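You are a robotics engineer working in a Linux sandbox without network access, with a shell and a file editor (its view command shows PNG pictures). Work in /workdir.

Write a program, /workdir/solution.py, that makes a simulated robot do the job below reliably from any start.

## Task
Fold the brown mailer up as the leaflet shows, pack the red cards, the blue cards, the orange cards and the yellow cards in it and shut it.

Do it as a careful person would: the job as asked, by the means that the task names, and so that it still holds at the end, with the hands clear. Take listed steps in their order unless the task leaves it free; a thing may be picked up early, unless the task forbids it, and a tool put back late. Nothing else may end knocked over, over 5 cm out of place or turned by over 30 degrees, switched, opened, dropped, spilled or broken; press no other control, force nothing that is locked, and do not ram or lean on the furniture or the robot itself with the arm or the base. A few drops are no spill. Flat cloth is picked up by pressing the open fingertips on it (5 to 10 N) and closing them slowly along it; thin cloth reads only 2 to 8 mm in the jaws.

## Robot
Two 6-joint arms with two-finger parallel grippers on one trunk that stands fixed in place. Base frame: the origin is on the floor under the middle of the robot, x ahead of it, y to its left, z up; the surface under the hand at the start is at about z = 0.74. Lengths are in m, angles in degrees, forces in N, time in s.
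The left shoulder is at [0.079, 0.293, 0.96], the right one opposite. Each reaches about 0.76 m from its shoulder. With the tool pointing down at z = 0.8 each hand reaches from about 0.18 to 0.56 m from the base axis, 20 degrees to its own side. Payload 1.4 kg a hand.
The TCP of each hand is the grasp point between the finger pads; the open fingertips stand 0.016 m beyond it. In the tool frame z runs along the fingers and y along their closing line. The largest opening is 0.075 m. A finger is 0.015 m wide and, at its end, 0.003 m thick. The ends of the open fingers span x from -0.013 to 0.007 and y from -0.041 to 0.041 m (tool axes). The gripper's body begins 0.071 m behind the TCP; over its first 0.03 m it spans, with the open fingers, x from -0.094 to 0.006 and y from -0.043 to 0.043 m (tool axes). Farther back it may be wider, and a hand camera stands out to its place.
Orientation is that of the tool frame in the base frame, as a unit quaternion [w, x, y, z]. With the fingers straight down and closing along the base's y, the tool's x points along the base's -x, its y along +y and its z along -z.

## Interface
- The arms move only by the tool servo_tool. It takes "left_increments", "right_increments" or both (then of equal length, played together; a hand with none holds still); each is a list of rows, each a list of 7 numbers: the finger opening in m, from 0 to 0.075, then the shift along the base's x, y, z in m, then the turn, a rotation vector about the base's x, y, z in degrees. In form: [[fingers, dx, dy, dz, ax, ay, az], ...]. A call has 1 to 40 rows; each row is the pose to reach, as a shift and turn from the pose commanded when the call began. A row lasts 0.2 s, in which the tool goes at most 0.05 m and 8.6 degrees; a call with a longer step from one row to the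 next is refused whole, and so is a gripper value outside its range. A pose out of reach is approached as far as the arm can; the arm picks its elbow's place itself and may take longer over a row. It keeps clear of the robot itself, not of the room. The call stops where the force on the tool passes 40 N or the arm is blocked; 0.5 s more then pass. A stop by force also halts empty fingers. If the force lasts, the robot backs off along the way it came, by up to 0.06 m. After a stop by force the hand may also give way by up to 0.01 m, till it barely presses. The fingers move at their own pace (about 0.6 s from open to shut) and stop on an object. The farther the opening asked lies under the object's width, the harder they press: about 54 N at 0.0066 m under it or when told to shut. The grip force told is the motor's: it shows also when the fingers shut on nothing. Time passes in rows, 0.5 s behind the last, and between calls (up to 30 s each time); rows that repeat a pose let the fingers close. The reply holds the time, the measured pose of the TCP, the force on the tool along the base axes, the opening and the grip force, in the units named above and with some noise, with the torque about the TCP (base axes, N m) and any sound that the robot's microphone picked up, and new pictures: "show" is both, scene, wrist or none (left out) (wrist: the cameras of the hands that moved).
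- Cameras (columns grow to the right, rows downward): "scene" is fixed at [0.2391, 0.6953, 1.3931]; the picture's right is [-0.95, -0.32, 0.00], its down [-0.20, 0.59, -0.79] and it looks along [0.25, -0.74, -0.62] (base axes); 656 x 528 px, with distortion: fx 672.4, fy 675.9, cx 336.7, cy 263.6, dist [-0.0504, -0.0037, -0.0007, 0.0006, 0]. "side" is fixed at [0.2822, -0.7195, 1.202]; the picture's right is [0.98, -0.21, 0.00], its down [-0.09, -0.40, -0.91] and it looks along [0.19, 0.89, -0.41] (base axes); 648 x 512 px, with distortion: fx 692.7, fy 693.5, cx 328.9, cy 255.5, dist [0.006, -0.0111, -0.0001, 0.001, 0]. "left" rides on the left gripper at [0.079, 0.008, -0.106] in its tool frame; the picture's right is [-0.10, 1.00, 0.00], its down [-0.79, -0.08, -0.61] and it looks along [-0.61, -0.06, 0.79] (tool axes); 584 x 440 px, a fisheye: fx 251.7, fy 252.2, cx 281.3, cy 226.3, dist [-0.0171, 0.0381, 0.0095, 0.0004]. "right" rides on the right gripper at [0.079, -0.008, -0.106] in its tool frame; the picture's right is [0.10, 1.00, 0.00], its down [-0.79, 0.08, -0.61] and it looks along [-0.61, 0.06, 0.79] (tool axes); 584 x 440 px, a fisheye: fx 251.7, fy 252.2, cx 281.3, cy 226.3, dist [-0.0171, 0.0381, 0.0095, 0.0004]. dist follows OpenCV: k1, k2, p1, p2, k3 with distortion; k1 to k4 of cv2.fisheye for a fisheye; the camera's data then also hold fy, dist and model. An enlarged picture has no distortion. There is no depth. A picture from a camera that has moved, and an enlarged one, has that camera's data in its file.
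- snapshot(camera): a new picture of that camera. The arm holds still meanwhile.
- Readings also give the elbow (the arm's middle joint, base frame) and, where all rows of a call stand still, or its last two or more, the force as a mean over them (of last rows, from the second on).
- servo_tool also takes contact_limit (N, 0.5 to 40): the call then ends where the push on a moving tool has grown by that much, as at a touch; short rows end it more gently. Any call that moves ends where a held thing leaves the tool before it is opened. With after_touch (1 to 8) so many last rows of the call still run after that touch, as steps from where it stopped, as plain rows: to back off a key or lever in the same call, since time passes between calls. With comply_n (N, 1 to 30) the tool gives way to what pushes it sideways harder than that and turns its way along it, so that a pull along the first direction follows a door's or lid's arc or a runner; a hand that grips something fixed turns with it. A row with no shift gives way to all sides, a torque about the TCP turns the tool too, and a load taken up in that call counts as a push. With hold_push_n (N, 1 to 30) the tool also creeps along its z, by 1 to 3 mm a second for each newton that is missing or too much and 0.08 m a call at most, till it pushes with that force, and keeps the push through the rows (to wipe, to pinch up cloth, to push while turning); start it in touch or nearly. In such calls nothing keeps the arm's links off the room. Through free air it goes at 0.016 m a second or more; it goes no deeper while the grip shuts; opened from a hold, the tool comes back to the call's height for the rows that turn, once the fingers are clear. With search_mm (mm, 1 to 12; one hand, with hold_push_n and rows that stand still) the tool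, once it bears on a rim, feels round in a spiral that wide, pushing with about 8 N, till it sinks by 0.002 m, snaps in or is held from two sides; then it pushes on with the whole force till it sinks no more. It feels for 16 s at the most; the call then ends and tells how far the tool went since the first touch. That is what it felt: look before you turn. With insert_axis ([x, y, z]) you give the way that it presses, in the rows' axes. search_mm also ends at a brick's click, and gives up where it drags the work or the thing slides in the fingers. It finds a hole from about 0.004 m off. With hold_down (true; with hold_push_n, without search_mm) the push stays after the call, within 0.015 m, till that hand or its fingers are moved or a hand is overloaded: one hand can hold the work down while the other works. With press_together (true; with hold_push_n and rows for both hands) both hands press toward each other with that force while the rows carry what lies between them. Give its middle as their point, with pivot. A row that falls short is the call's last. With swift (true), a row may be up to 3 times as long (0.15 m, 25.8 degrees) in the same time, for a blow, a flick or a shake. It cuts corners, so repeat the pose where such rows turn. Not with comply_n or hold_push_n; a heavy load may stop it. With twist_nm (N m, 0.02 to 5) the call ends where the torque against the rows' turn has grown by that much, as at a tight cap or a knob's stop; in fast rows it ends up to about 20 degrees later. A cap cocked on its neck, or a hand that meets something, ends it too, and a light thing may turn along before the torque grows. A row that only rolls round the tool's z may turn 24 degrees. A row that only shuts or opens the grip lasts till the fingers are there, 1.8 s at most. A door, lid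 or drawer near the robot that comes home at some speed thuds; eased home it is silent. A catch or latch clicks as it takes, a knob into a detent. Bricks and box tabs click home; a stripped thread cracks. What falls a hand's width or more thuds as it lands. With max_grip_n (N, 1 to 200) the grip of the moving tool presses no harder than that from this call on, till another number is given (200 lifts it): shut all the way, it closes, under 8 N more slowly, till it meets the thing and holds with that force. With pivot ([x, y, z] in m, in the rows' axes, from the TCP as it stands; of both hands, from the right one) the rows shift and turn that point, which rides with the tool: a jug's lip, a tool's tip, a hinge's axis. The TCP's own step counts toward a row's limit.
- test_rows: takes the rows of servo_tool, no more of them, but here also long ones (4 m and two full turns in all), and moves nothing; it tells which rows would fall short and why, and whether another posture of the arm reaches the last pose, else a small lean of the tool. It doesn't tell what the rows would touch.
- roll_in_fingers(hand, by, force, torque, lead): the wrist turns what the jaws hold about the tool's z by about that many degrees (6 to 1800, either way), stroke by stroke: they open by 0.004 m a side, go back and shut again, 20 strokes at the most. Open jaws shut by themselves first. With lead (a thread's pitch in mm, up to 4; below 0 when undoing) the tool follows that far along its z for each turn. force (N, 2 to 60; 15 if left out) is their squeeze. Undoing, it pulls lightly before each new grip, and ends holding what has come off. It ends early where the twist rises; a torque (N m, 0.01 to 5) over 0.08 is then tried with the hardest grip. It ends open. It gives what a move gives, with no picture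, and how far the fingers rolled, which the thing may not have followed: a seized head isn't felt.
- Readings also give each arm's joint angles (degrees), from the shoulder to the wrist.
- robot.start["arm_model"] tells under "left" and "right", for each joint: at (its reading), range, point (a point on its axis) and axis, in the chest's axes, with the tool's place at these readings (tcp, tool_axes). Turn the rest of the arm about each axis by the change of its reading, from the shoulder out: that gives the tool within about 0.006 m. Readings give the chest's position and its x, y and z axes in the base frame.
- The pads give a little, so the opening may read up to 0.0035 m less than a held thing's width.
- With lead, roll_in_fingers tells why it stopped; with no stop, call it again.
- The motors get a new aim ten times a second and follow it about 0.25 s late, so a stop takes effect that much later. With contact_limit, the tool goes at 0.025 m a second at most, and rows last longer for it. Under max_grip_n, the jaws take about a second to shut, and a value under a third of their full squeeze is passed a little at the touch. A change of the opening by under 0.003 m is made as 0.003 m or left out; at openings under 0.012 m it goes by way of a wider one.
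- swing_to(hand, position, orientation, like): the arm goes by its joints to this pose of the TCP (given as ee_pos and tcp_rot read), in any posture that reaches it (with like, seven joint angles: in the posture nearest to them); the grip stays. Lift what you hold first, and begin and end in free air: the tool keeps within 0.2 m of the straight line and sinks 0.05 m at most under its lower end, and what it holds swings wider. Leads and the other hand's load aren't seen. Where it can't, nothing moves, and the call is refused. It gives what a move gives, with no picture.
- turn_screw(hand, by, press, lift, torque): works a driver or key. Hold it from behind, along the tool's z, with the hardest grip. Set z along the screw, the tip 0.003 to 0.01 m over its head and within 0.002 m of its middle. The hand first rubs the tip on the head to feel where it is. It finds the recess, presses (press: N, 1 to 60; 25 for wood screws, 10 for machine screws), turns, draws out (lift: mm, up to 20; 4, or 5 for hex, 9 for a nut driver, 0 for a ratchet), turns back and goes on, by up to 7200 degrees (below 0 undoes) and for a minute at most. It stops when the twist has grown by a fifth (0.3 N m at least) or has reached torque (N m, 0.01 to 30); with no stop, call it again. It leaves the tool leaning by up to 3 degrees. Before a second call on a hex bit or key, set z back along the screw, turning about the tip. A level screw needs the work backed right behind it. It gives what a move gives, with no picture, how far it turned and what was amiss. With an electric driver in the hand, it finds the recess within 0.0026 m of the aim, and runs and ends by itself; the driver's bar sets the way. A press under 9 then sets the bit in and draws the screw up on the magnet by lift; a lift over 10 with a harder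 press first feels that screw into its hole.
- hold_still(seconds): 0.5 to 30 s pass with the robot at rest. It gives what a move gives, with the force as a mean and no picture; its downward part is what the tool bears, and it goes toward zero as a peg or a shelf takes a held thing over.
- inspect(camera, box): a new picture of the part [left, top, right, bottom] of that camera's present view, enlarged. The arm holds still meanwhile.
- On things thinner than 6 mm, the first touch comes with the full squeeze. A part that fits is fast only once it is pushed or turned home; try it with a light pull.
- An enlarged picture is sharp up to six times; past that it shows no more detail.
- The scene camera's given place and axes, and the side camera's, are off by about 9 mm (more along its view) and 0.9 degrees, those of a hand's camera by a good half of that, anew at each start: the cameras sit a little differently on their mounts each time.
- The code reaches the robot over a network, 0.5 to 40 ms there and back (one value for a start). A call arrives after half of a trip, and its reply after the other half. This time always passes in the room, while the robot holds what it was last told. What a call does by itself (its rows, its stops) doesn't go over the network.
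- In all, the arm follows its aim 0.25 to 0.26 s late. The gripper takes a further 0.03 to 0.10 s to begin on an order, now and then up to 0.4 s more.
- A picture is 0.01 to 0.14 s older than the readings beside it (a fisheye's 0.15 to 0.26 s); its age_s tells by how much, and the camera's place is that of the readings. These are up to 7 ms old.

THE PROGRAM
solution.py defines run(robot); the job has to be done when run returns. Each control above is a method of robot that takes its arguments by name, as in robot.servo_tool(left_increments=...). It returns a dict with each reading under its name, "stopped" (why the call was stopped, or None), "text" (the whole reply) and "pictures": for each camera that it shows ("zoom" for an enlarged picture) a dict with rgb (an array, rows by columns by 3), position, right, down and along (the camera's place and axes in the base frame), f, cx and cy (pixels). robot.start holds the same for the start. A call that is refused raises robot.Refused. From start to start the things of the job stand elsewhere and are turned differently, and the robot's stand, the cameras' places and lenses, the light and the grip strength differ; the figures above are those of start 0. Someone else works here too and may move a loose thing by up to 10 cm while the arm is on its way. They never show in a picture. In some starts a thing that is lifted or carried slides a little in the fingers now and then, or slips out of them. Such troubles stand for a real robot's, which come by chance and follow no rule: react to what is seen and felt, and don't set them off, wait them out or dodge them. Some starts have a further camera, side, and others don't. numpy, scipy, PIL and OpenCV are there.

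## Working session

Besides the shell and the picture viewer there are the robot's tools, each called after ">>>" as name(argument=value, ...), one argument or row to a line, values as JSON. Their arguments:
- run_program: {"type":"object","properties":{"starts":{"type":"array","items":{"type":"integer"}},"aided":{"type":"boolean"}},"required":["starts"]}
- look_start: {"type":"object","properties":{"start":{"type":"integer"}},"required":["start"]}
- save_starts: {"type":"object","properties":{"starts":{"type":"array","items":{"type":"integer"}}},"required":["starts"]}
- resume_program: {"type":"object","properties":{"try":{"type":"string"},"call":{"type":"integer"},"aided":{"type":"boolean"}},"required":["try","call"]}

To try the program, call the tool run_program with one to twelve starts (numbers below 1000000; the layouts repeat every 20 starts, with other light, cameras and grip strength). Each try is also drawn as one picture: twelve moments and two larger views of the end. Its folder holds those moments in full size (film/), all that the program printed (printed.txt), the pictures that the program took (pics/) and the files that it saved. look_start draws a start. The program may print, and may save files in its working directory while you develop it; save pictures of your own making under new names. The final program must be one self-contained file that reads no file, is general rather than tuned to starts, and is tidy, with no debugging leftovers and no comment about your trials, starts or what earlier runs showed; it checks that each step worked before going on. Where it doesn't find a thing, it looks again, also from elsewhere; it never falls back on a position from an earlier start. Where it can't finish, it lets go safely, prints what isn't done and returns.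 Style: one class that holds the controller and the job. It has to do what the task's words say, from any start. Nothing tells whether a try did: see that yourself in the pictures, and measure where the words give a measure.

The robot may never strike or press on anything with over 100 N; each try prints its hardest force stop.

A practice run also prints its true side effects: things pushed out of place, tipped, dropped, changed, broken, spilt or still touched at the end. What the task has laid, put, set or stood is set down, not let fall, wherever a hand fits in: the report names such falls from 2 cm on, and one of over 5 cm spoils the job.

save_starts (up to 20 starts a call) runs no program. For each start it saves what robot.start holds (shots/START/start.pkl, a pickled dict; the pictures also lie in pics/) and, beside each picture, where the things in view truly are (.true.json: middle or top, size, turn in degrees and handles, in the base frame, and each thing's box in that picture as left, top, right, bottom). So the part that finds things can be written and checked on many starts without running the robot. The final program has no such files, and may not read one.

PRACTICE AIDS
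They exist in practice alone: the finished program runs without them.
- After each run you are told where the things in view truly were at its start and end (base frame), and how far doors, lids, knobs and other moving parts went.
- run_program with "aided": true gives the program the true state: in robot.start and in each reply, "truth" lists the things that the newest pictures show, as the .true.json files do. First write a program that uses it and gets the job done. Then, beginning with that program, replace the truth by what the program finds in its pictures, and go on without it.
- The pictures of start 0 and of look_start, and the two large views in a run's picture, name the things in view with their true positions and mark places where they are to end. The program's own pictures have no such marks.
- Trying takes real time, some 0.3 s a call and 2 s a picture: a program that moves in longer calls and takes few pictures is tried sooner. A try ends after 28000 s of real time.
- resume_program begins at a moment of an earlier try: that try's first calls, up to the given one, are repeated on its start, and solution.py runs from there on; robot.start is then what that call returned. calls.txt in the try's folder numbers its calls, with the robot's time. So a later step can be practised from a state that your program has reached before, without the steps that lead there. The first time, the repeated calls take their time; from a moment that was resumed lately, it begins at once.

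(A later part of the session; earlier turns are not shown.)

```bash
cd /workdir && cat src/00_head.py src/08_class.py src/10_arm.py
```

```text
"""Folds a roll-end mailer, packs four packs of cards in it and shuts it.

Lengths are in mm and angles in degrees, except joint angles (radians). The mailer's frame has its
origin in the middle of the base panel, u toward the lid, v to the left and w up.
"""
import re
from collections import namedtuple
from contextlib import suppress
from functools import partial
from itertools import islice, product

import cv2
import numpy as np
from scipy.optimize import least_squares, minimize
from scipy.spatial.transform import Rotation

LEFT, RIGHT = 1, -1
HAND = {LEFT: 'left', RIGHT: 'right'}
JOINTS = [0, 1, 3, 4, 5, 6]
U, V, W = np.eye(3)

SERVO_GIVE = np.radians([0.72, 0.72, 0.72, 5.3, 5.3, 5.3])  # per N m
DRIVE_GIVE = np.radians([0.0, 0.04, 0.14, 0.5, 0.5, 0.5])  # per N m, unseen by the encoders
JOINT_LAG = np.radians([0.12, 0.3, 0.25, 0.2, 0.23, 0.14])  # from friction
BACKLASH = np.radians([0.12, 0, 0, 0, 0, 0])
LINK_WEIGHT = 9.81 * np.array([0.2, 1.47, 0.98, 0.47, 0.40, 0.75])
TIP = np.array([-3.0, 0.0, 16.0])
CORNER = np.array([3.0, 0.0, 16.0])  # of the fingertip, on the camera's side
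# Balls that hold the gripper's body and its camera: x, y, z in the tool's frame, and the radius.
BULK = np.array([(90, 0, -118, 18), (45, 0, -125, 8), (-44, 0, -105, 28), (-44, 0, -135, 28), (-88, 0, -66, 10),
                 (-3, 38, -85, 10), (-3, -38, -85, 10), (-78, 35, -88, 10), (-78, -35, -88, 10)], float)
JOINT_MARGIN = np.radians([6, 6, 20, 6, 6, 6])
HALF = 1.5  # half the card's thickness
COLOURS = 'red', 'blue', 'orange', 'yellow'
PACK = np.array([34, 22.5, 9])  # half of a pack's size
STANCES = (0, 0, 0), (90, 0, 0), (0, 90, 0), (0, 55, 0), (0, -55, 0)  # of a pack: flat, on edge, on end, leaning
LOW, HIGH = 26, 74  # how high a pack is carried: over other packs, and over walls
TILTS = 22, 30, 10, 37, 0, -12, 26, 16  # of the hand along a pack that it takes
# How a hand may lean to draw a pack along: a fingertip that leans by more than 43 degrees slips.
DRAG_TILTS = ((0, 38, 0), (0, 38, 20), (0, 25, 0), (25, 25, 0), (0, 25, 70), (-33, 20, 90), (33, 20, 0), (0, 38, 45),
              (0, 41, 10), (-38, 0, 90), (-38, 0, 110), (38, 0, -45), (-41, 0, 105), (41, 0, -75), (35, 22, -40),
              (-40, -8, 120))
# Each pack's place in the box, u and side, and how the hand rolls there to lean away from the nearer wall.
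QUARTERS = dict(zip(COLOURS, [(30, LEFT, -16), (30, RIGHT, -16), (-26, LEFT, 11), (-26, RIGHT, 11)]))
PACKING_TILTS = 22, 28, 16  # of the hand, that keep it clear of the box's side walls
REACHES = 16, 12, 8, 6, 4, 3, 2, 2  # pixels searched for an edge, round by round
OUTLINE = 0.55  # the evidence of an edge that shows only as card against table
TABLE = 740.0
CELL = 4.0
GRID = np.stack(np.meshgrid(np.arange(80, 880, CELL), np.arange(-520, 520, CELL), TABLE, indexing='ij'), -1)[:, :, 0]
WORKTOP = GRID[50:140, 50:190]
GREEN = -0.04, 0.11, 100  # how red, how yellow and how bright the table top is

# Where a hand looks at the flat blank from: x, y, height, and how it leans out, ahead and swings.
LOOKOUTS = [(360, 230, 130, 40, 10, 0), (400, 160, 110, 0, -25, -55), (290, 0, 130, -15, -15, -55),
            (290, -30, 160, 0, 42, 0), (290, 150, 160, -25, 42, 0), (360, 160, 110, 55, 42, 30),
            (330, 80, 110, 0, -25, 115), (480, 80, 160, -15, 5, 115), (380, 120, 140, 0, 20, 80),
            (440, 230, 110, -25, 42, 60), (440, 270, 170, 0, 15, 0), (300, 290, 170, 0, 5, 0)]

View = namedtuple('View', 'picture maps eye play')
Way = namedtuple('Way', 'pose grip push at', defaults=[np.zeros(3), TIP])
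Fit = namedtuple('Fit', 'score box angles')
Shift = namedtuple('Shift', 'colour hand held tilt spot ways')
Panel = namedtuple('Panel', 'parent axis point outline')


def sin(a):
    return np.sin(np.radians(a))


def cos(a):
    return np.cos(np.radians(a))


def unit(v):
    return np.asarray(v, float) / np.linalg.norm(v)


def rot(v):
    return cv2.Rodrigues(np.asarray(v, float))[0]


def turn(axis, angle):
    return rot(np.asarray(axis) * np.radians(angle))


def rotvec(R):
    return Rotation.from_matrix(R).as_rotvec()


def pose(R, p):
    T = np.eye(4)
    T[:3, :3], T[:3, 3] = R, p
    return T


def inv(T):
    return pose(T[:3, :3].T, -T[:3, :3].T @ T[:3, 3])


def hinge(axis, point, radians):
    R = rot(np.asarray(axis) * radians)
    return pose(R, point - R @ point)


def apply(T, P):
    return np.asarray(P, float) @ T[:3, :3].T + T[:3, 3]


def blend(A, B, t):
    R = rot(t * rotvec(B[:3, :3] @ A[:3, :3].T)) @ A[:3, :3]
    return pose(R, A[:3, 3] + t * (B[:3, 3] - A[:3, 3]))


def lean(side, out=0.0, ahead=0.0, swing=0.0):
    """Fingers down and camera toward the robot; the wrist then leans `out` to its side, the fingers
    point `ahead`, and the camera swings outward about the upright."""
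    return turn(W, -side * swing) @ turn(U, -side * out) @ turn(V, 180 - ahead)


def drawn_back(way, by):
    """The way point moved back along the fingers."""
    return way._replace(pose=way.pose @ pose(np.eye(3), -by * W))


def inside(outline, P):
    x, y = P[:, 0, None], P[:, 1, None]
    a, b = outline, np.roll(outline, -1, 0)
    cross = (b[:, 0] - a[:, 0]) * (y - a[:, 1]) / (b[:, 1] - a[:, 1] + 1e-12) + a[:, 0]
    return (((a[:, 1] > y) != (b[:, 1] > y)) & (x < cross)).sum(1) % 2 == 1


def finger_points(grip, which=(1, -1)):
    """Points on the fingers' faces, in the tool's frame."""
    h = np.r_[np.arange(0, 40, 1.0), np.arange(40, 79, 3.0)][:, None]
    back = np.interp(h, [0, 48, 60, 66], [-9, -50, -72, -92])
    x = back + (3.5 - back) * np.linspace(0, 1, 7)
    thick = np.interp(h, [0, 26, 65], [2.5, 7, 23])
    faces = [np.broadcast_arrays(x, k * (grip / 2 + t), TIP[2] - h) for k in which for t in (0, thick)]
    return np.concatenate([np.stack(f, -1).reshape(-1, 3) for f in faces])


def blank_panels():
    panels = {}

    def add(name, parent, axis, point, outline):
        panels[name] = Panel(parent, axis, np.array(point, float), np.array(outline, float))

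    def mirror(points):
        return [(u, -v) for u, v in points][::-1]

    notch = [(-121.7 + 11 * cos(a), 11 * sin(a)) for a in np.linspace(90, -90, 7)]
    corner = [(278 + 20 * cos(a), 57 + 20 * sin(a)) for a in np.linspace(0, 90, 5)] + [(246.6, 77)]
    ear = [(67.3, 90), (120, 90), (117, 126), (104, 148.7), (71, 148.7), (67.3, 145)]
    half = [(61.2, 158.1), (58.5, 213.2), (46, 213.2), (43.5, 216.6), (24, 216.6), (21.5, 213.2)]
    wing = [(124, 82), (240, 82), (224, 130), (177, 130), (160, 122.3), (143, 111), (131, 98)]
    add('base', None, V, (0, 0, 0), [(-64, -93.3), (64, -93.3), (64, 93.3), (-64, 93.3)])
    add('front', 'base', V, (-64, 0, 0), [(-64, -90), (-64, 90), (-121.7, 90)] + notch + [(-121.7, -90)])
    add('back', 'base', -V, (64, 0, 0), [(64, -90), (122.3, -90), (122.3, 90), (64, 90)])
    add('lid', 'back', -V, (122.3, 0, 0), [(122.3, -82), (246.6, -82), (246.6, 82), (122.3, 82)])
    add('flap', 'lid', -V, (246.6, 0, 0), mirror(corner) + corner)
    for s in HAND:
        for name, parent, v, outline in (
                ('back ear', 'back', 90, ear),
                ('front ear', 'front', 90, [(-u, v) for u, v in ear][::-1]),
                ('outer', 'base', 93.3, [(-65.5, 93.3), (65.5, 93.3), (65.5, 151.3), (-65.5, 151.3)]),
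                ('top', ('outer', s), 151.3, [(-61.5, 151.3), (61.5, 151.3), (61.2, 158.1), (-61.2, 158.1)]),
                ('inner', ('top', s), 158.1, half + [(-u, v) for u, v in half][::-1]),
                ('wing', 'lid', 82, wing)):
            add((name, s), parent, s * U, (0, s * v, 0), outline if s > 0 else mirror(outline))
    return panels


PANELS = blank_panels()


def panel_poses(angles):
    """Where each panel's flat coordinates lie in the mailer's frame, for these crease angles."""
    poses = {None: np.eye(4)}
    for name, p in PANELS.items():
        poses[name] = poses[p.parent] @ hinge(p.axis, p.point, np.radians(angles.get(name, 0)))
    return poses


class Setback(Exception):
    """A step did not work and trying again did not help."""


class Stopped(Setback):
    """A move ended before its last way point."""


class MailerPacker:
    def __init__(self, robot):
        self.robot = robot
        self.reading = robot.start
        self.arm = {s: self.load_arm(s) for s in HAND}
        self.mount = {s: inv(self.read_pose(s)) @ camera_pose(self.reading['pictures'][HAND[s]]) for s in HAND}
        self.trim = {s: np.zeros(12) for s in HAND}
        self.stand = np.eye(4)
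        self.aim = {s: self.read_pose(s) for s in HAND}
        self.goal = {s: Way(self.tool(s), 1000 * self.reading[HAND[s] + '_grip_width'], np.zeros(3)) for s in HAND}
        self.drive = {s: (self.joints(s), np.zeros(6)) for s in HAND}
        self.box = np.eye(4)
        self.angles = {}
        self.last_fit = Fit(0.7, self.box, {})
        self.locked = {}
        self.packs = {}
        self.packed = {}
        self.drags = []
        self.heard = []
        self.scene = self.table = self.ground = self.edge = None
        self.near = self.borne = self.inland = self.far = self.station = None

    # ---- Kinematics ----

    def load_arm(self, s):
        start = self.robot.start
        model = start['arm_model'][HAND[s]]
        chest = pose(np.array(start['chest axes']).T, 1000 * np.array(start['chest position']))
        axes = Rotation.from_matrix(np.array(model['tool_axes']).T).as_matrix()
        return dict(at=np.radians(model['at'])[JOINTS], range=np.radians(model['range'])[JOINTS],
                    point=apply(chest, 1000 * np.array(model['point'])[JOINTS]),
                    axis=np.array([unit(model['axis'][i]) for i in JOINTS]) @ chest[:3, :3].T,
                    tool=chest @ pose(axes, 1000 * np.array(model['tcp'])))

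    def chain(self, s, q):
        """The tool's pose, and a point on and the axis of each joint."""
        arm, T, points, axes = self.arm[s], np.eye(4), [], []
        for point, axis, angle in zip(arm['point'], arm['axis'], q - arm['at']):
            points.append(T[:3, :3] @ point + T[:3, 3])
            axes.append(T[:3, :3] @ axis)
            T = T @ hinge(axis, point, angle)
        return T @ arm['tool'], np.array(points), np.array(axes)

    def solve(self, s, target, q):
        """The joint angles near q that put the tool at the target, and whether they do."""
        q = np.array(q, float)
        for _ in range(50):
            T, points, axes = self.chain(s, q)
            error = np.r_[(target[:3, 3] - T[:3, 3]) / 1000, rotvec(target[:3, :3] @ T[:3, :3].T)]
            if np.abs(error).max() < 2e-5:
                break
            J = np.vstack([np.cross(axes, T[:3, 3] - points).T / 1000, axes.T])
            step = np.linalg.solve(J.T @ J + 1e-5 * np.eye(6), J.T @ error)
            q += step * min(1, 0.4 / np.abs(step).max())
        return q, np.abs(error).max() < 1e-3

    def weight_torque(self, s, q):
        T, P, axes = self.chain(s, q)
        centres = np.array([P[1], *(P[1:5] + P[2:6]) / 2, apply(T, [-35, 0, -100])])
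        arms = np.array([LINK_WEIGHT[i:] @ (centres[i:] - P[i]) for i in range(6)]) / 1000
        return axes[:, 1] * arms[:, 0] - axes[:, 0] * arms[:, 1]

    def slack(self, s, q):
        """How far the joints truly lie from their readings."""
        return np.radians(self.trim[s][:6]) + DRIVE_GIVE * self.weight_torque(s, q)

    def read_pose(self, s):
        w, x, y, z = self.reading[HAND[s] + '_tcp_rot']
        return pose(Rotation.from_quat([x, y, z, w]).as_matrix(), 1000 * np.array(self.reading[HAND[s] + '_ee_pos']))

    def joints(self, s):
        return self.solve(s, self.read_pose(s), np.radians(self.reading[HAND[s] + '_joint angles'])[JOINTS])[0]

    def tool(self, s):
        q = self.joints(s)
        return self.stand @ self.chain(s, q + self.slack(s, q))[0]

    def tip(self, s, point=TIP):
        return apply(inv(self.box) @ self.tool(s), point)

    def load(self, s):
        """The force with which the fingertips push, from how far the joints trail their aims."""
        q = self.joints(s)
        T, points, axes = self.chain(s, q)
        levers = np.cross(axes, apply(T, TIP) - points) / 1000
        weights = 1 / np.array([3, 3, 3, 1, 1, 1])
        torque = (self.solve(s, self.aim[s], q)[0] - self.drive[s][1] - q) / SERVO_GIVE
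        return self.box[:3, :3].T @ np.linalg.lstsq(levers * weights[:, None], torque * weights, rcond=None)[0]

    def opening(self, s):
        return 1000 * self.reading[HAND[s] + '_grip_width']

    # ---- Motion ----

    def way(self, place, R, grip=0.0, point=TIP, push=(0, 0, 0)):
        """The tool's `point` at a place in the mailer's frame, pushing with a force in N."""
        return Way(self.box @ pose(R, place - R @ point), grip, self.box[:3, :3] @ push)

    def shifted(self, way, shift=(0, 0, 0), grip=None, push=(0, 0, 0)):
        R = self.box[:3, :3]
        return Way(pose(way.pose[:3, :3], way.pose[:3, 3] + R @ shift), way.grip if grip is None else grip, R @ push, way.at)

    def command(self, s, way, q):
        """The pose to ask for so that the soft arm reaches the way point and pushes as it says."""
        q, _ = self.solve(s, inv(self.stand) @ way.pose, q)
        T, points, axes = self.chain(s, q)
        torque = np.cross(axes, apply(T, way.at) - points) @ way.push / 1000
        wanted = q - self.slack(s, q) + (SERVO_GIVE + DRIVE_GIVE) * torque
        last, lead = self.drive[s]
        self.drive[s] = wanted, np.clip(lead + 2 * (wanted - last), -JOINT_LAG, JOINT_LAG)
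        return self.chain(s, sum(self.drive[s]))[0], q

    def move(self, paths, speed=120.0, rest=0, **options):
        """Runs the hands' way points side by side at a speed in mm/s."""
        paths = {s: [self.goal[s]] + (p if isinstance(p, list) else [p]) for s, p in paths.items()}
        rows = {s: [] for s in paths}
        q = {s: self.joints(s) for s in paths}
        for i in range(1, max(map(len, paths.values()))):
            legs = {s: (p[min(i - 1, len(p) - 1)], p[min(i, len(p) - 1)]) for s, p in paths.items()}
            count = max(self.row_count(a, b, speed) for a, b in legs.values())
            for s, (a, b) in legs.items():
                for t in np.arange(1, count + 1) / count:
                    way = Way(blend(a.pose, b.pose, t), *(x + t * (y - x) for x, y in zip(a[1:], b[1:])))
                    aim, q[s] = self.command(s, way, q[s])
                    rows[s].append((aim, way.grip))
        for s in paths:
            rows[s] += rows[s][-1:] * rest
            self.goal[s] = paths[s][-1]
        self.play(rows, options)

    def lag(self, s):
        return self.place(self.goal[s]) - self.tip(s)

    def settle(self, s, within=1.0, most=20.0):
        """Takes out what the hand lies off its way point, unless something holds it off. Gives what is left."""
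        for _ in range(4):
            before, asked = self.lag(s), self.aim[s]
            if not within < np.linalg.norm(before) < most:
                break
            self.drive[s] = self.joints(s), self.drive[s][1]
            self.aim[s] = reached = self.chain(s, sum(self.drive[s]))[0]
            self.move({s: self.goal[s]}, rest=1)
            self.note('settle', np.linalg.norm(before), np.linalg.norm(self.lag(s))) if np.linalg.norm(before) > 2 else 0
            within *= 1.25
            if np.linalg.norm(before) > 4 and abs(self.lag(s) @ before / (before @ before) - 1) < 0.1:
                self.aim[s] = asked @ inv(reached) @ self.aim[s]
                break
        return np.linalg.norm(self.lag(s))

    def catch_up(self, *hands):
        """Pulls harder for as long as hands that draw something along trail their way points."""
        for _ in range(5):
            lags = {s: self.box[:3, :3] @ self.lag(s) * (1, 1, 0) for s in hands}
            if max(map(np.linalg.norm, lags.values())) < 4:
                break
            pushes = {s: self.goal[s].push + 0.14 * np.clip(lags[s], -15, 15) for s in hands}
            self.move({s: self.goal[s]._replace(push=pushes[s]) for s in hands}, speed=30, rest=1)

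    @staticmethod
    def row_count(a, b, speed):
        shift = np.linalg.norm(b.pose[:3, 3] - a.pose[:3, 3]) + 2 * np.linalg.norm(b.push - a.push)
        angle = np.degrees(np.linalg.norm(rotvec(b.pose[:3, :3] @ a.pose[:3, :3].T)))
        return max(1, int(np.ceil(max(5 * shift / speed, angle / min(7, speed / 8), 1.5 * abs(b.grip - a.grip) / speed))))

    def play(self, rows, options):
        """Sends the rows. Where a call ends early for a slip or for a row just out of reach, goes on from there."""
        early, breaks = None, 0
        while any(rows.values()):
            rows = self.limit_steps(rows, 8 if early and early['slip'] else 45)
            increments = {HAND[s] + '_increments': [self.increment(s, *row) for row in path[:40]] for s, path in rows.items()}
            self.reading = self.robot.servo_tool(**increments, **options)
            text, stopped, count = self.reading['text'], self.reading['stopped'], max(map(len, rows.values()))
            self.heard += re.findall('click', text)
            early = re.search(r'row (?P<row>\d+).*((?P<slip>left the tool)|short by (?P<short>[\d.]+))', text)
            done, breaks = int(early['row']) if early else min(40, count), breaks + bool(early)
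            short = 1000 * float(early['short'] or 0) if early else 0
            if stopped:
                rows = {s: rows.get(s, [(self.aim[s], self.goal[s].grip)] * count) for s in HAND}
            for s, path in rows.items():
                aim = self.approached(s, path[:done], short) if HAND[s] + ' hand out of reach' in text else path[done - 1][0]
                self.aim[s] = self.read_pose(s) if stopped else aim
            if (breaks > 8 or short > 25) if early else stopped:
                self.goal.update({s: Way(self.tool(s), self.goal[s].grip) for s in rows})
                raise Stopped(stopped or 'a pose is out of reach')
            rows = {s: path[max(0, done - bool(stopped)):] for s, path in rows.items()}

    def approached(self, s, rows, short):
        """The arm's aim where the last row fell short: a hand that pushes on something still aims beyond where it is."""
        before, asked = ([self.aim[s]] + [T for T, _ in rows])[-2:]
        if np.linalg.norm((asked - self.read_pose(s))[:3, 3]) < short + 15:
            return self.read_pose(s)
        return blend(asked, before, short / max(short, np.linalg.norm((asked - before)[:3, 3]), 1))

    def increment(self, s, aim, grip):
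        shift, angles = aim[:3, 3] - self.aim[s][:3, 3], rotvec(aim[:3, :3] @ self.aim[s][:3, :3].T)
        return np.r_[np.clip(grip, 0, 75) / 1000, shift / 1000, np.degrees(angles)].tolist()

    def limit_steps(self, rows, longest):
        """Splits the rows that are longer than the robot takes, and the first into steps of that length."""
        last, split = {s: self.aim[s] for s in rows}, {s: [] for s in rows}
        for row in zip(*rows.values()):
            steps = [inv(last[s]) @ T for s, (T, _) in zip(rows, row)]
            count = int(max(max(np.linalg.norm(D[:3, 3]) / longest, np.linalg.norm(rotvec(D[:3, :3])) / 0.14) for D in steps)) + 1
            for s, (T, grip) in zip(rows, row):
                split[s] += [(blend(last[s], T, (i + 1) / count), grip) for i in range(count)]
                last[s] = T
            longest = 45
        return split

    def against(self, angles, panel, spot, R, grip=0.0, finger=(1, -1), gap=0.0):
        """The way point with the fingertip behind a spot of a panel's outer face, as deep as lets the
        finger just touch the panel."""
        T = panel_poses(angles)[panel]
        point = TIP + V * np.mean(finger) * grip / 2
        points = (finger_points(grip, finger) - point) @ R.T @ T[:3, :3] + [*spot, 0]
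        depth = points[inside(PANELS[panel].outline, points), 2].max(initial=0)
        return self.way(apply(T, [*spot, -HALF - depth - gap]), R, grip, point)
```

```bash
cd /workdir && sed -n 1,345p src/30_fold.py
```

```text
    # ---- Holding ----

    def place(self, way):
        return apply(inv(self.box) @ way.pose, TIP)

    def raised(self, way, height):
        """The way point lifted to a height, and drawn in where the arm is stretched."""
        return self.shifted(way, max(0, height - self.place(way)[2]) * (W - np.clip(way.pose[0, 3] / 150 - 3.2, 0, 0.7) * U))

    def route(self, s, way, height, wide=None):
        """Way points that rise to a height, go round the mailer that wide, and come down to the way point."""
        ways = [self.raised(self.goal[s], height), self.raised(way, height)]
        if wide:
            ways[1:1] = [self.shifted(w, max(0, wide - s * self.place(w)[1]) * s * V) for w in ways]
        return ways + [way]

    def hold_down(self, s, spot, R, slant=20, force=20.0):
        way = self.way([*spot, HALF], R, 0, CORNER)
        self.move({s: self.route(s, self.shifted(way, 16 * W - slant * U), 75) + [self.shifted(way, 9 * W)]})
        self.press(s, way, force)

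    def press(self, s, way, force):
        """Presses down with a force, or with less where the arm's reading of it nears the limit."""
        self.move({s: [way, self.shifted(way, push=-16 * W)]}, speed=60)
        reading = np.linalg.norm(self.reading[HAND[s] + '_wrist_force'])
        self.note('press', reading) if reading > 22 else 0
        self.move({s: self.shifted(way, push=-min(force, 16 + max(0, 31 - reading)) * W)}, speed=60)

    def lift_off(self, s, slant=12):
        here = self.shifted(self.goal[s])
        self.move({s: [here, here, self.shifted(here, 12 * W)]}, speed=80)
        above = self.shifted(here, 75 * W - slant * U)
        aside = self.shifted(above, max(0, 130 - s * self.place(here)[1]) * s * V)
        self.move({s: [self.shifted(here, 18 * W - slant * U), above, aside]})

    def park(self, *hands, ahead=0):
        """Takes hands up beside the mailer, where their cameras see all of it."""
        x, y = np.clip(self.box[:2, 3], (300, -60), (400, 70))
        ways = {}
        for s in hands:
            R = lean(s, 0, 25, 50 + ahead / 2)
            ways[s] = self.route(s, Way(pose(R, [x - 20 + ahead, y + s * 165, TABLE + 150] - R @ TIP), 75, np.zeros(3)), 150)
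        self.move(ways, speed=160, rest=1)
        for s in hands:
            self.settle(s, 3.5, 150)

    # ---- Creasing ----

    def pinch_up(self, s, edge, inward, R, length, force, angle):
        """Raises a flat panel with one hand: one fingertip presses on the card beyond the crease while
        the other squeezes the panel's edge and rolls it up. Tells whether the edge stayed on the pad."""
        across, stride = V * np.sign(inward @ R[:, 1]), (length + 74) / 2
        foot = edge + stride * inward + HALF * W

        def at(a, grip, push=0.0, on_foot=0.7):
            reach = foot - edge - length * ((1 - cos(a)) * inward + sin(a) * W) + HALF * W
            span = 75 if grip == 75 else np.linalg.norm(reach)
            roll = rot(np.cross(W, inward) * np.arctan2(-reach[2], reach @ inward))
            way = self.way(foot, roll @ R, grip, CORNER + across * span / 2, -push * W)
            return way._replace(at=CORNER + across * span * (on_foot - 0.5))

        self.move({s: self.route(s, self.shifted(at(0, 75), 10 * W), 75)})
        self.settle(s)
        self.move({s: [at(0, 75), at(0, 75, force)]}, speed=50, rest=1)
        for on_foot in (0.7, 0.78, 0.86, 0.94):  # eases the outer finger till it slides to the edge
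            self.move({s: at(0, 20, force, on_foot)}, speed=400, rest=7, max_grip_n=0.55 * force)
            first = self.opening(s)
            self.note('ease', on_foot * 100, first) if on_foot > 0.7 or first > stride else 0
            if first < stride + 1:
                break
        if first > length:
            self.move({s: [at(a, 20, force) for a in np.linspace(0, angle, 5)[1:]]}, speed=18, rest=2)
        held = first > length and self.opening(s) > length - 6
        self.note('pinch', first, self.opening(s), self.tip(s, CORNER - across * self.opening(s) / 2)[2])
        self.move({s: self.goal[s]._replace(grip=75)}, speed=400, rest=3, max_grip_n=200)
        loose = self.shifted(self.goal[s])
        self.move({s: [loose, self.shifted(loose, 12 * W - 6 * inward), self.shifted(at(8, 75), 40 * W - 8 * inward)]}, speed=80)
        return held

    def bend(self, s, panel, at, first, most, limit=14.0, by_side=True, by_edge=0, braced=False):
        """Folds a crease with the way points at(angle), where the finger lies over the panel's side edge
        or its far edge. The arm is soft, so at each step it pushes as hard as it was pushed back at
        the last, square to the contact so as not to slip. Up to the angle `by_edge` the pad bears on
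        the bare edge, and leads by force rather than by place. Where the work is `braced`, the hand
        that holds it pushes against the other. Gives the angle reached."""
        axis, reached, force, hold = PANELS[panel].axis, first, 0.0, self.goal[-s]
        self.move({s: at(first)}, speed=60)
        for _ in range(30):
            step, extra = (5, 1.2) if reached < by_edge else (np.clip((most - reached) / 3, 5, 12), 0)
            angle = reached + step
            way, T = at(angle), panel_poses({**self.angles, panel: angle})[panel]
            normal, outward = T[:3, 2], T[:3, :3] @ np.cross(W, axis)
            edge = outward if by_side else T[:3, :3] @ axis
            finger = unit(np.cross(np.cross(edge, self.box[:3, :3].T @ way.pose[:3, 2]), edge))
            push = unit(normal - 0.1 * outward - 0.8 * min(0, normal @ finger) * finger)
            ways = {s: self.shifted(way, push=(force + extra) * push)}
            if braced:
                ways[-s] = hold._replace(push=hold.push - ways[s].push * (0.7, 0.7, 0))
            self.move(ways, speed=70)
            lever = (apply(inv(T), self.place(way)) - PANELS[panel].point) @ np.cross(W, axis)
            lag = (self.place(way) - self.tip(s)) @ push / (push @ normal)
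            reached, force = max(reached, angle - np.degrees(lag / max(lever, 35))), max(0, self.load(s) @ push)
            self.angles[panel] = max(first, 0.654 * reached - 8)
            self.trace(panel, reached, force, T[:3, :3].T @ (self.tip(s) - self.place(way)))
            if reached > most - 3 or force > limit:
                break
        return reached

    def set_crease(self, s, panel, at, first, most, rest, away, **options):
        """Folds a crease, holds it so that it springs back less, and takes the finger away."""
        hold = self.goal[-s]
        most = self.bend(s, panel, at, first, most, **options)
        self.move({s: self.goal[s]._replace(push=0.75 * self.goal[s].push),
                   -s: hold._replace(push=(hold.push + self.goal[-s].push) / 2)})
        self.peek('pressed', at=(100, 0, 20))
        self.dwell()
        back = [at(a) for a in np.linspace(max(most, rest), rest, 7)]
        self.move({s: back + [self.shifted(back[-1], away)], -s: hold}, speed=80)

    def fold_over(self, s, panel, crease, length, R, hold, most):
        """Gets a pad behind a panel's raised edge and folds the panel over while the other hand holds:
        first by its edge, then by its face."""
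        inward, first = np.cross(PANELS[panel].axis, W), max(12, self.angles[panel] - 15)
        pad, slope = TIP - V * 20 * np.sign(inward @ R[:, 1]), np.degrees(np.arcsin(inward @ R[:, 2]))
        lowest = np.clip(length * sin(self.angles[panel]) - 11, 2, 8)

        def at(a):
            along, normal = sin(a) * W - cos(a) * inward, -sin(a) * inward - cos(a) * W
            bite = 14 * (sin(slope) * inward - cos(slope) * W if a < 90 - slope else -along)
            place = crease + length * along + HALF * normal + bite
            return self.way(place + max(0, lowest - place[2]) * W, R, 40, pad)

        above, behind = self.shifted(at(first), 25 * W - 18 * inward), self.shifted(at(first), 4 * W - 10 * inward)
        self.move({s: self.route(s, above, 45) + [behind]}, speed=90)
        self.hold_down(-s, **hold)
        self.move({s: self.shifted(at(first), -6 * inward)}, speed=60)
        self.set_crease(s, panel, at, first, most, 60, 48 * W - 8 * inward, by_side=False, by_edge=40, braced=True)
        self.lift_off(-s)

    def dwell(self):
        """Card that is held folded springs back less."""
        self.reading = self.robot.hold_still(seconds=30)

    def make_room(self, s):
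        """Takes the other hand out to its own side."""
        other = self.goal[-s]
        rise, shift = max(0, 85 - self.place(other)[2]) * W, max(0, 190 + s * self.place(other)[1]) * -s * V
        self.move({-s: [self.shifted(other, rise), self.shifted(other, rise + shift)]})

    def pinch_panel(self, name, s, edge, inward, R, length, force, angle):
        self.arrange()
        self.make_room(s)
        first = max(0, self.angles.get(name, 0))
        held = self.pinch_up(s, edge, inward, R, length, force, min(45, angle - first))
        self.angles[name] = first + (12 if held else 3)
        self.look(name)

    def lift_panel(self, name, least, *pinch):
        """Gets a flat panel's edge off the table, so that a finger finds room under it."""
        self.insist(lambda: self.angles.get(name, 0) > least, lambda _: self.pinch_panel(name, *pinch),
                    'a panel does not come off the table', 5)

    def crease_wing(self, s, most):
        name = 'wing', s
        self.lift_panel(name, 6, s, np.array([200, s * 130, 0]), -s * V, lean(s, 0, 33), 48, 20, 36)
        hold = dict(spot=(185, -s * 26), R=lean(-s, 22, 25))
        self.fold_over(s, name, np.array([200, s * 82, 0]), 48, lean(s, 20, 33), hold, most)
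        self.look(name)

    def lift_side(self, s):
        self.lift_panel(('inner', s), 8.5, s, np.array([0, s * 213.2, 0]), -s * V, lean(s, 0, 15), 59, 20, 45)

    def crease_front_wall(self, s, most):
        """This long crease gives way with a snap: a second pinch takes it past that, before the soft arm pushes it."""
        near = self.nearer_hand()
        pinch = near, np.array([-121.7, near * 40, 0]), U, lean(near, 0, 20, 90), 57.7, 26
        self.lift_panel('front', 6, *pinch, 40)
        if self.angles['front'] < 20:
            self.pinch_panel('front', *pinch, self.angles['front'] + 42)
        hold = dict(spot=(23, -s * 30), R=lean(-s, -2, 36, 90), slant=0, force=25)
        self.fold_over(s, 'front', np.array([-64, s * 22, 0]), 57.7, lean(s, -18, 38, 90), hold, most)
        self.angles.update({('front ear', s): -8, ('front ear', -s): -8})
        self.look('front', ('front ear', s), ('front ear', -s))

    def slide(self, target):
        """Draws the blank over the table with a fingertip on each side wall, or on the base where that is
        raised; but not so far that a finger would press beyond the table's edge."""
        def point(s):
            if self.angles.get(('outer', s), 0) > 20:
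                return np.array([-14, s * 34, HALF])
            x = apply(self.box, s * 135 * V)[0]
            return np.array([np.clip(max(285 - x, min(self.edge + 50 - target[0, 3], 400 - x)), 10, 52), s * 135, HALF])

        def spot(s, box, height=0.0, push=(0, 0, 0)):
            R = lean(s, 0, 4, 80) if point(s)[0] > 0 else box[:3, :3] @ lean(s, 0, 28, 84)
            return Way(pose(R, apply(box, point(s) + height * W) - R @ TIP), 0, np.array(push, float))

        press, short = -13 * W, max(0, *(self.edge + 45 - apply(target, point(s))[0] for s in HAND))
        target = pose(np.eye(3), short * U) @ target
        self.move({s: self.route(s, spot(s, self.box, 9), 75) for s in HAND})
        self.move({s: [spot(s, self.box), spot(s, self.box, 0, press)] for s in HAND}, speed=40, rest=1)
        drag = {s: press + 6 * unit((spot(s, target).pose - spot(s, self.box).pose)[:3, 3] + 1e-6) for s in HAND}
        track = [blend(self.box, target, t) for t in np.linspace(0, 1, 5)]
        self.move({s: [spot(s, box, 0, drag[s]) for box in track] for s in HAND}, speed=60, rest=1)
        self.catch_up(*HAND)
        self.move({s: [spot(s, target, 0, press), spot(s, target), spot(s, target, 75)] for s in HAND}, speed=80)
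        self.box = target

    def sweep(self, panel, angle, spot, R, gap=0.0, grip=0.0, finger=(1, -1)):
        """The way point behind a panel whose crease is at that angle."""
        return self.against({**self.angles, panel: angle}, panel, spot, R, grip, finger, gap)

    def above_table(self, way, height=1.5):
        low = apply(inv(self.box) @ way.pose, finger_points(way.grip))[:, 2].min()
        return way._replace(pose=self.shifted(way, max(0, height - HALF - low) * W).pose)

    def wing_grip(self, s, grip=0.0, back=0.0, pitch=0.0, rise=0.0, force=0.0):
        """The way point astride an upright wing, for the back wall's angle and the lid's pitch; the force bends the wall."""
        lid = panel_poses({'back': back, 'lid': pitch - back})['lid']
        place = apply(lid, (148, s * (82 + 15 * cos(self.angles['wing', s])), 19.5 + rise))
        way = self.way(place, lid[:3, :3] @ lean(s), grip, np.zeros(3), force * (cos(back) * W - sin(back) * U))
        return way._replace(at=apply(inv(way.pose) @ self.box @ lid, (105, s * (82 - 35 * sin(back)), 0)))

    def crease_flap(self, s, most):
        """One hand lifts a flat lid by its wing, so that the other gets a finger under the flap."""
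        def at(a, gap=0.0):
            spot = np.interp(a, [25, 90], [285, 280]), s * np.interp(a, [15, 50, 150], [60, 57, 52])
            R = lean(s, np.interp(a, [50, 130], [62, 45]), 18)
            return self.above_table(self.sweep('flap', a, spot, R, gap, 60, (s,)))

        first = max(15, self.angles.get('flap', 0))
        start = at(first, gap=1)
        self.move({s: self.route(s, self.shifted(start, 22 * s * V + 5 * W), 75, 130)})
        if self.angles.get('flap', 0) < 15:
            self.move({-s: self.route(-s, self.wing_grip(-s, 40, rise=58), 62) + [self.wing_grip(-s, 40)]})
            self.move({-s: self.wing_grip(-s)}, speed=60, rest=4)
            self.move({-s: self.wing_grip(-s, pitch=2.5, rise=15)}, speed=60, rest=1)
            self.peek('lifted', at=(200, 0, 20))
            self.move({s: start}, speed=50, rest=1)
            self.peek('under', at=(200, 0, 20))
            self.move({-s: [self.wing_grip(-s, grip, pitch=2, rise=9) for grip in (0, 30)]}, speed=60, rest=2)
            self.peek('freed', at=(200, 0, 20))
            self.move({-s: self.wing_grip(-s, 30, rise=62)})
        self.hold_down(-s, (197, s * 15), lean(-s, 31, 29), slant=0, force=24)
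        self.peek('held', at=(200, 0, 20))
        self.set_crease(s, 'flap', at, first, most, 45, 50 * s * V + 50 * W, limit=17, by_edge=50, braced=True)
        self.lift_off(-s)
        self.look('flap')

    def crease_back_wall(self, s, most):
        """Takes the lid by a wing and carries it over the base, nearly level: that folds the back wall
        forward and the lid back, out of the hands' way. Then draws the blank to its next station."""
        at = partial(self.wing_grip, s)
        R, first = lean(-s, 12, 34, 90), self.angles.get('back', 0)
        pitch = first + self.angles.get('lid', 0)
        self.move({s: self.route(s, at(40, first, pitch, 58), 62) + [at(40, first, pitch)]})
        self.hold_down(-s, (-22, -s * 21), R, slant=0, force=26)
        self.move({s: at(0, first, pitch)}, speed=60, rest=4)
        self.note('wing grip', self.opening(s))
        arc = np.linspace(first, most, 10)[1:]
        stages = list(zip(arc, np.interp(arc, [30, 70], [9.5, 7.3])))
        braced = [self.shifted(self.goal[-s], push=0.85 * force * sin(a) * U - 26 * W) for a, force in stages]
        self.move({s: [at(0, a, a / 12, 0, force) for a, force in stages], -s: braced}, speed=60, rest=2)
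        self.peek('z')
        self.dwell()
        self.move({s: [at(0, a, 12) for a in np.linspace(most, 92, 5)],
                   -s: self.shifted(self.goal[-s], push=-18 * W)}, speed=60, rest=2)
        self.lift_off(-s, slant=0)
        self.make_room(s)
        self.angles.update(back=88, lid=-75)
        self.box = self.inland
        self.move({s: self.shifted(at(0, 92, 12), 8 * U)}, speed=70, rest=2)
        self.move({s: at(30, 92, 12)}, speed=100, rest=2)
        self.move({s: at(30, 92, 12, 55)})
        self.angles.update({'back': 75, 'lid': -70, ('back ear', s): -10, ('back ear', -s): -10})
        self.look('back', 'lid', ('back ear', s), ('back ear', -s))

    def crease_ear(self, s, end, most):
        """Folds an ear in past the right angle; `end` is 1 at the back and -1 at the front."""
        name = ('back ear' if end > 0 else 'front ear', s)

        def at(a, gap=0.0):
            R = lean(s, 52, 32) if end > 0 else lean(s, np.interp(a, [100, 140], [-12, 0]), 38, 90)
            higher = max(0, 76 - self.angles['back']) / 2 if end > 0 and a < 10 else 0
            return self.above_table(self.sweep(name, a, (end * 87 + higher, s * 135), R, gap), 5)

        first = self.angles[name] if end > 0 or self.angles[name] > 45 else -10
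        start = at(first, gap=13)
        self.hold_base(-s)
        self.move({s: self.route(s, self.shifted(start, 30 * s * V + 25 * W), 85, 175) + [start]})
        self.set_crease(s, name, at, first, most, 65, 45 * s * V + 25 * W, limit=6)
        self.lift_off(-s, slant=0)
        self.look(name, name[0].split()[0], 'lid')

    def hold_base(self, s):
        self.hold_down(s, (-14, s * 34), lean(s, 0, 28, 84), slant=0, force=18)

    def hold_ear(self, s):
        """Takes a back ear and presses it onto the base, which sets the back wall upright."""
        ear, first = ('back ear', s), self.angles['back']

        def at(a, grip=0.0, down=0.0):
            place = apply(panel_poses({**self.angles, 'back': a})[ear], (92, s * 130, 0))
            return self.way(place, turn(V, 90 - a) @ lean(s, 0, 32, 90 - self.angles[ear]), grip, TIP, -down * W)

        self.move({s: self.route(s, self.shifted(at(first, 36), 42 * W), 90)})
        self.settle(s)
        self.move({s: at(first, 36)}, speed=80)
        self.move({s: at(first)}, speed=60, rest=3)
        self.move({s: [at(a, 0, 5) for a in np.linspace(first, 90, 4)] + [at(90, 0, 16)]}, speed=50)
        self.angles['back'] = 90
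        self.note('ear grip', self.opening(s))

    def stand_front(self, s):
        """Nudges the front wall upright, or its ear would prop up the side wall's top."""
        at = partial(self.sweep, 'front', spot=(-107, s * 28), R=lean(s, -10, 36, 90))
        start = at(self.angles['front'], gap=10)
        self.move({s: self.route(s, start, 85)})
        self.move({s: self.shifted(at(94), push=1.2 * U)}, speed=50)
        self.dwell()
        self.peek('front', half=130, at=(-30, 0, 40))
        self.move({s: start}, speed=50)
        self.angles['front'] = 88

    def on_wall(self, s, down):
        """The way point with the upper finger pressing on a side wall's top, and the lower one beside the wall."""
        pad = TIP - s * V * 21
        return self.way((32, s * 77, 54), lean(s, 61, 9), 42, pad, -down * (W + 0.06 * s * V))._replace(at=pad - 12 * W)

    def show(self, s, tag):
        self.note(self.tip(s, TIP - s * V * self.opening(s) / 2), self.load(s), self.tip(-s, TIP - s * V * self.opening(-s) / 2), self.opening(-s), self.heard)
        self.peek(None, half=130, at=(0, s * 40, 50), cams=CFG.get('cams', ('scene', 'side')))
        self.tell(tag, s)

    def raise_side(self, s):
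        """Swings a side wall up against the ears and bends its top over them. Tells whether the finger ends on that top."""
        outer, top, inner = (('outer', s), ('top', s), ('inner', s))
        first, curl, skew = self.angles.get(outer, 0), self.angles.get(top, 0) + self.angles[inner], 0 if self.locked else 0.2

        def behind(angle, over=0.0, inward=0.0, down=0.0):
            R, grip = lean(s, np.interp(angle, [0, 20, 80], [32, 44, 59]), 8), np.interp(angle, [60, 90], [0, 48])
            if curl < 70:
                spot = np.interp(angle, [30, 90], [0, 30]), s * np.interp(angle, [0, 30, 70], [206, 194, 170])
                way = self.against({outer: angle, top: over, inner: curl + min(angle, 5)}, inner, spot, R, grip, (-s,))
            else:
```

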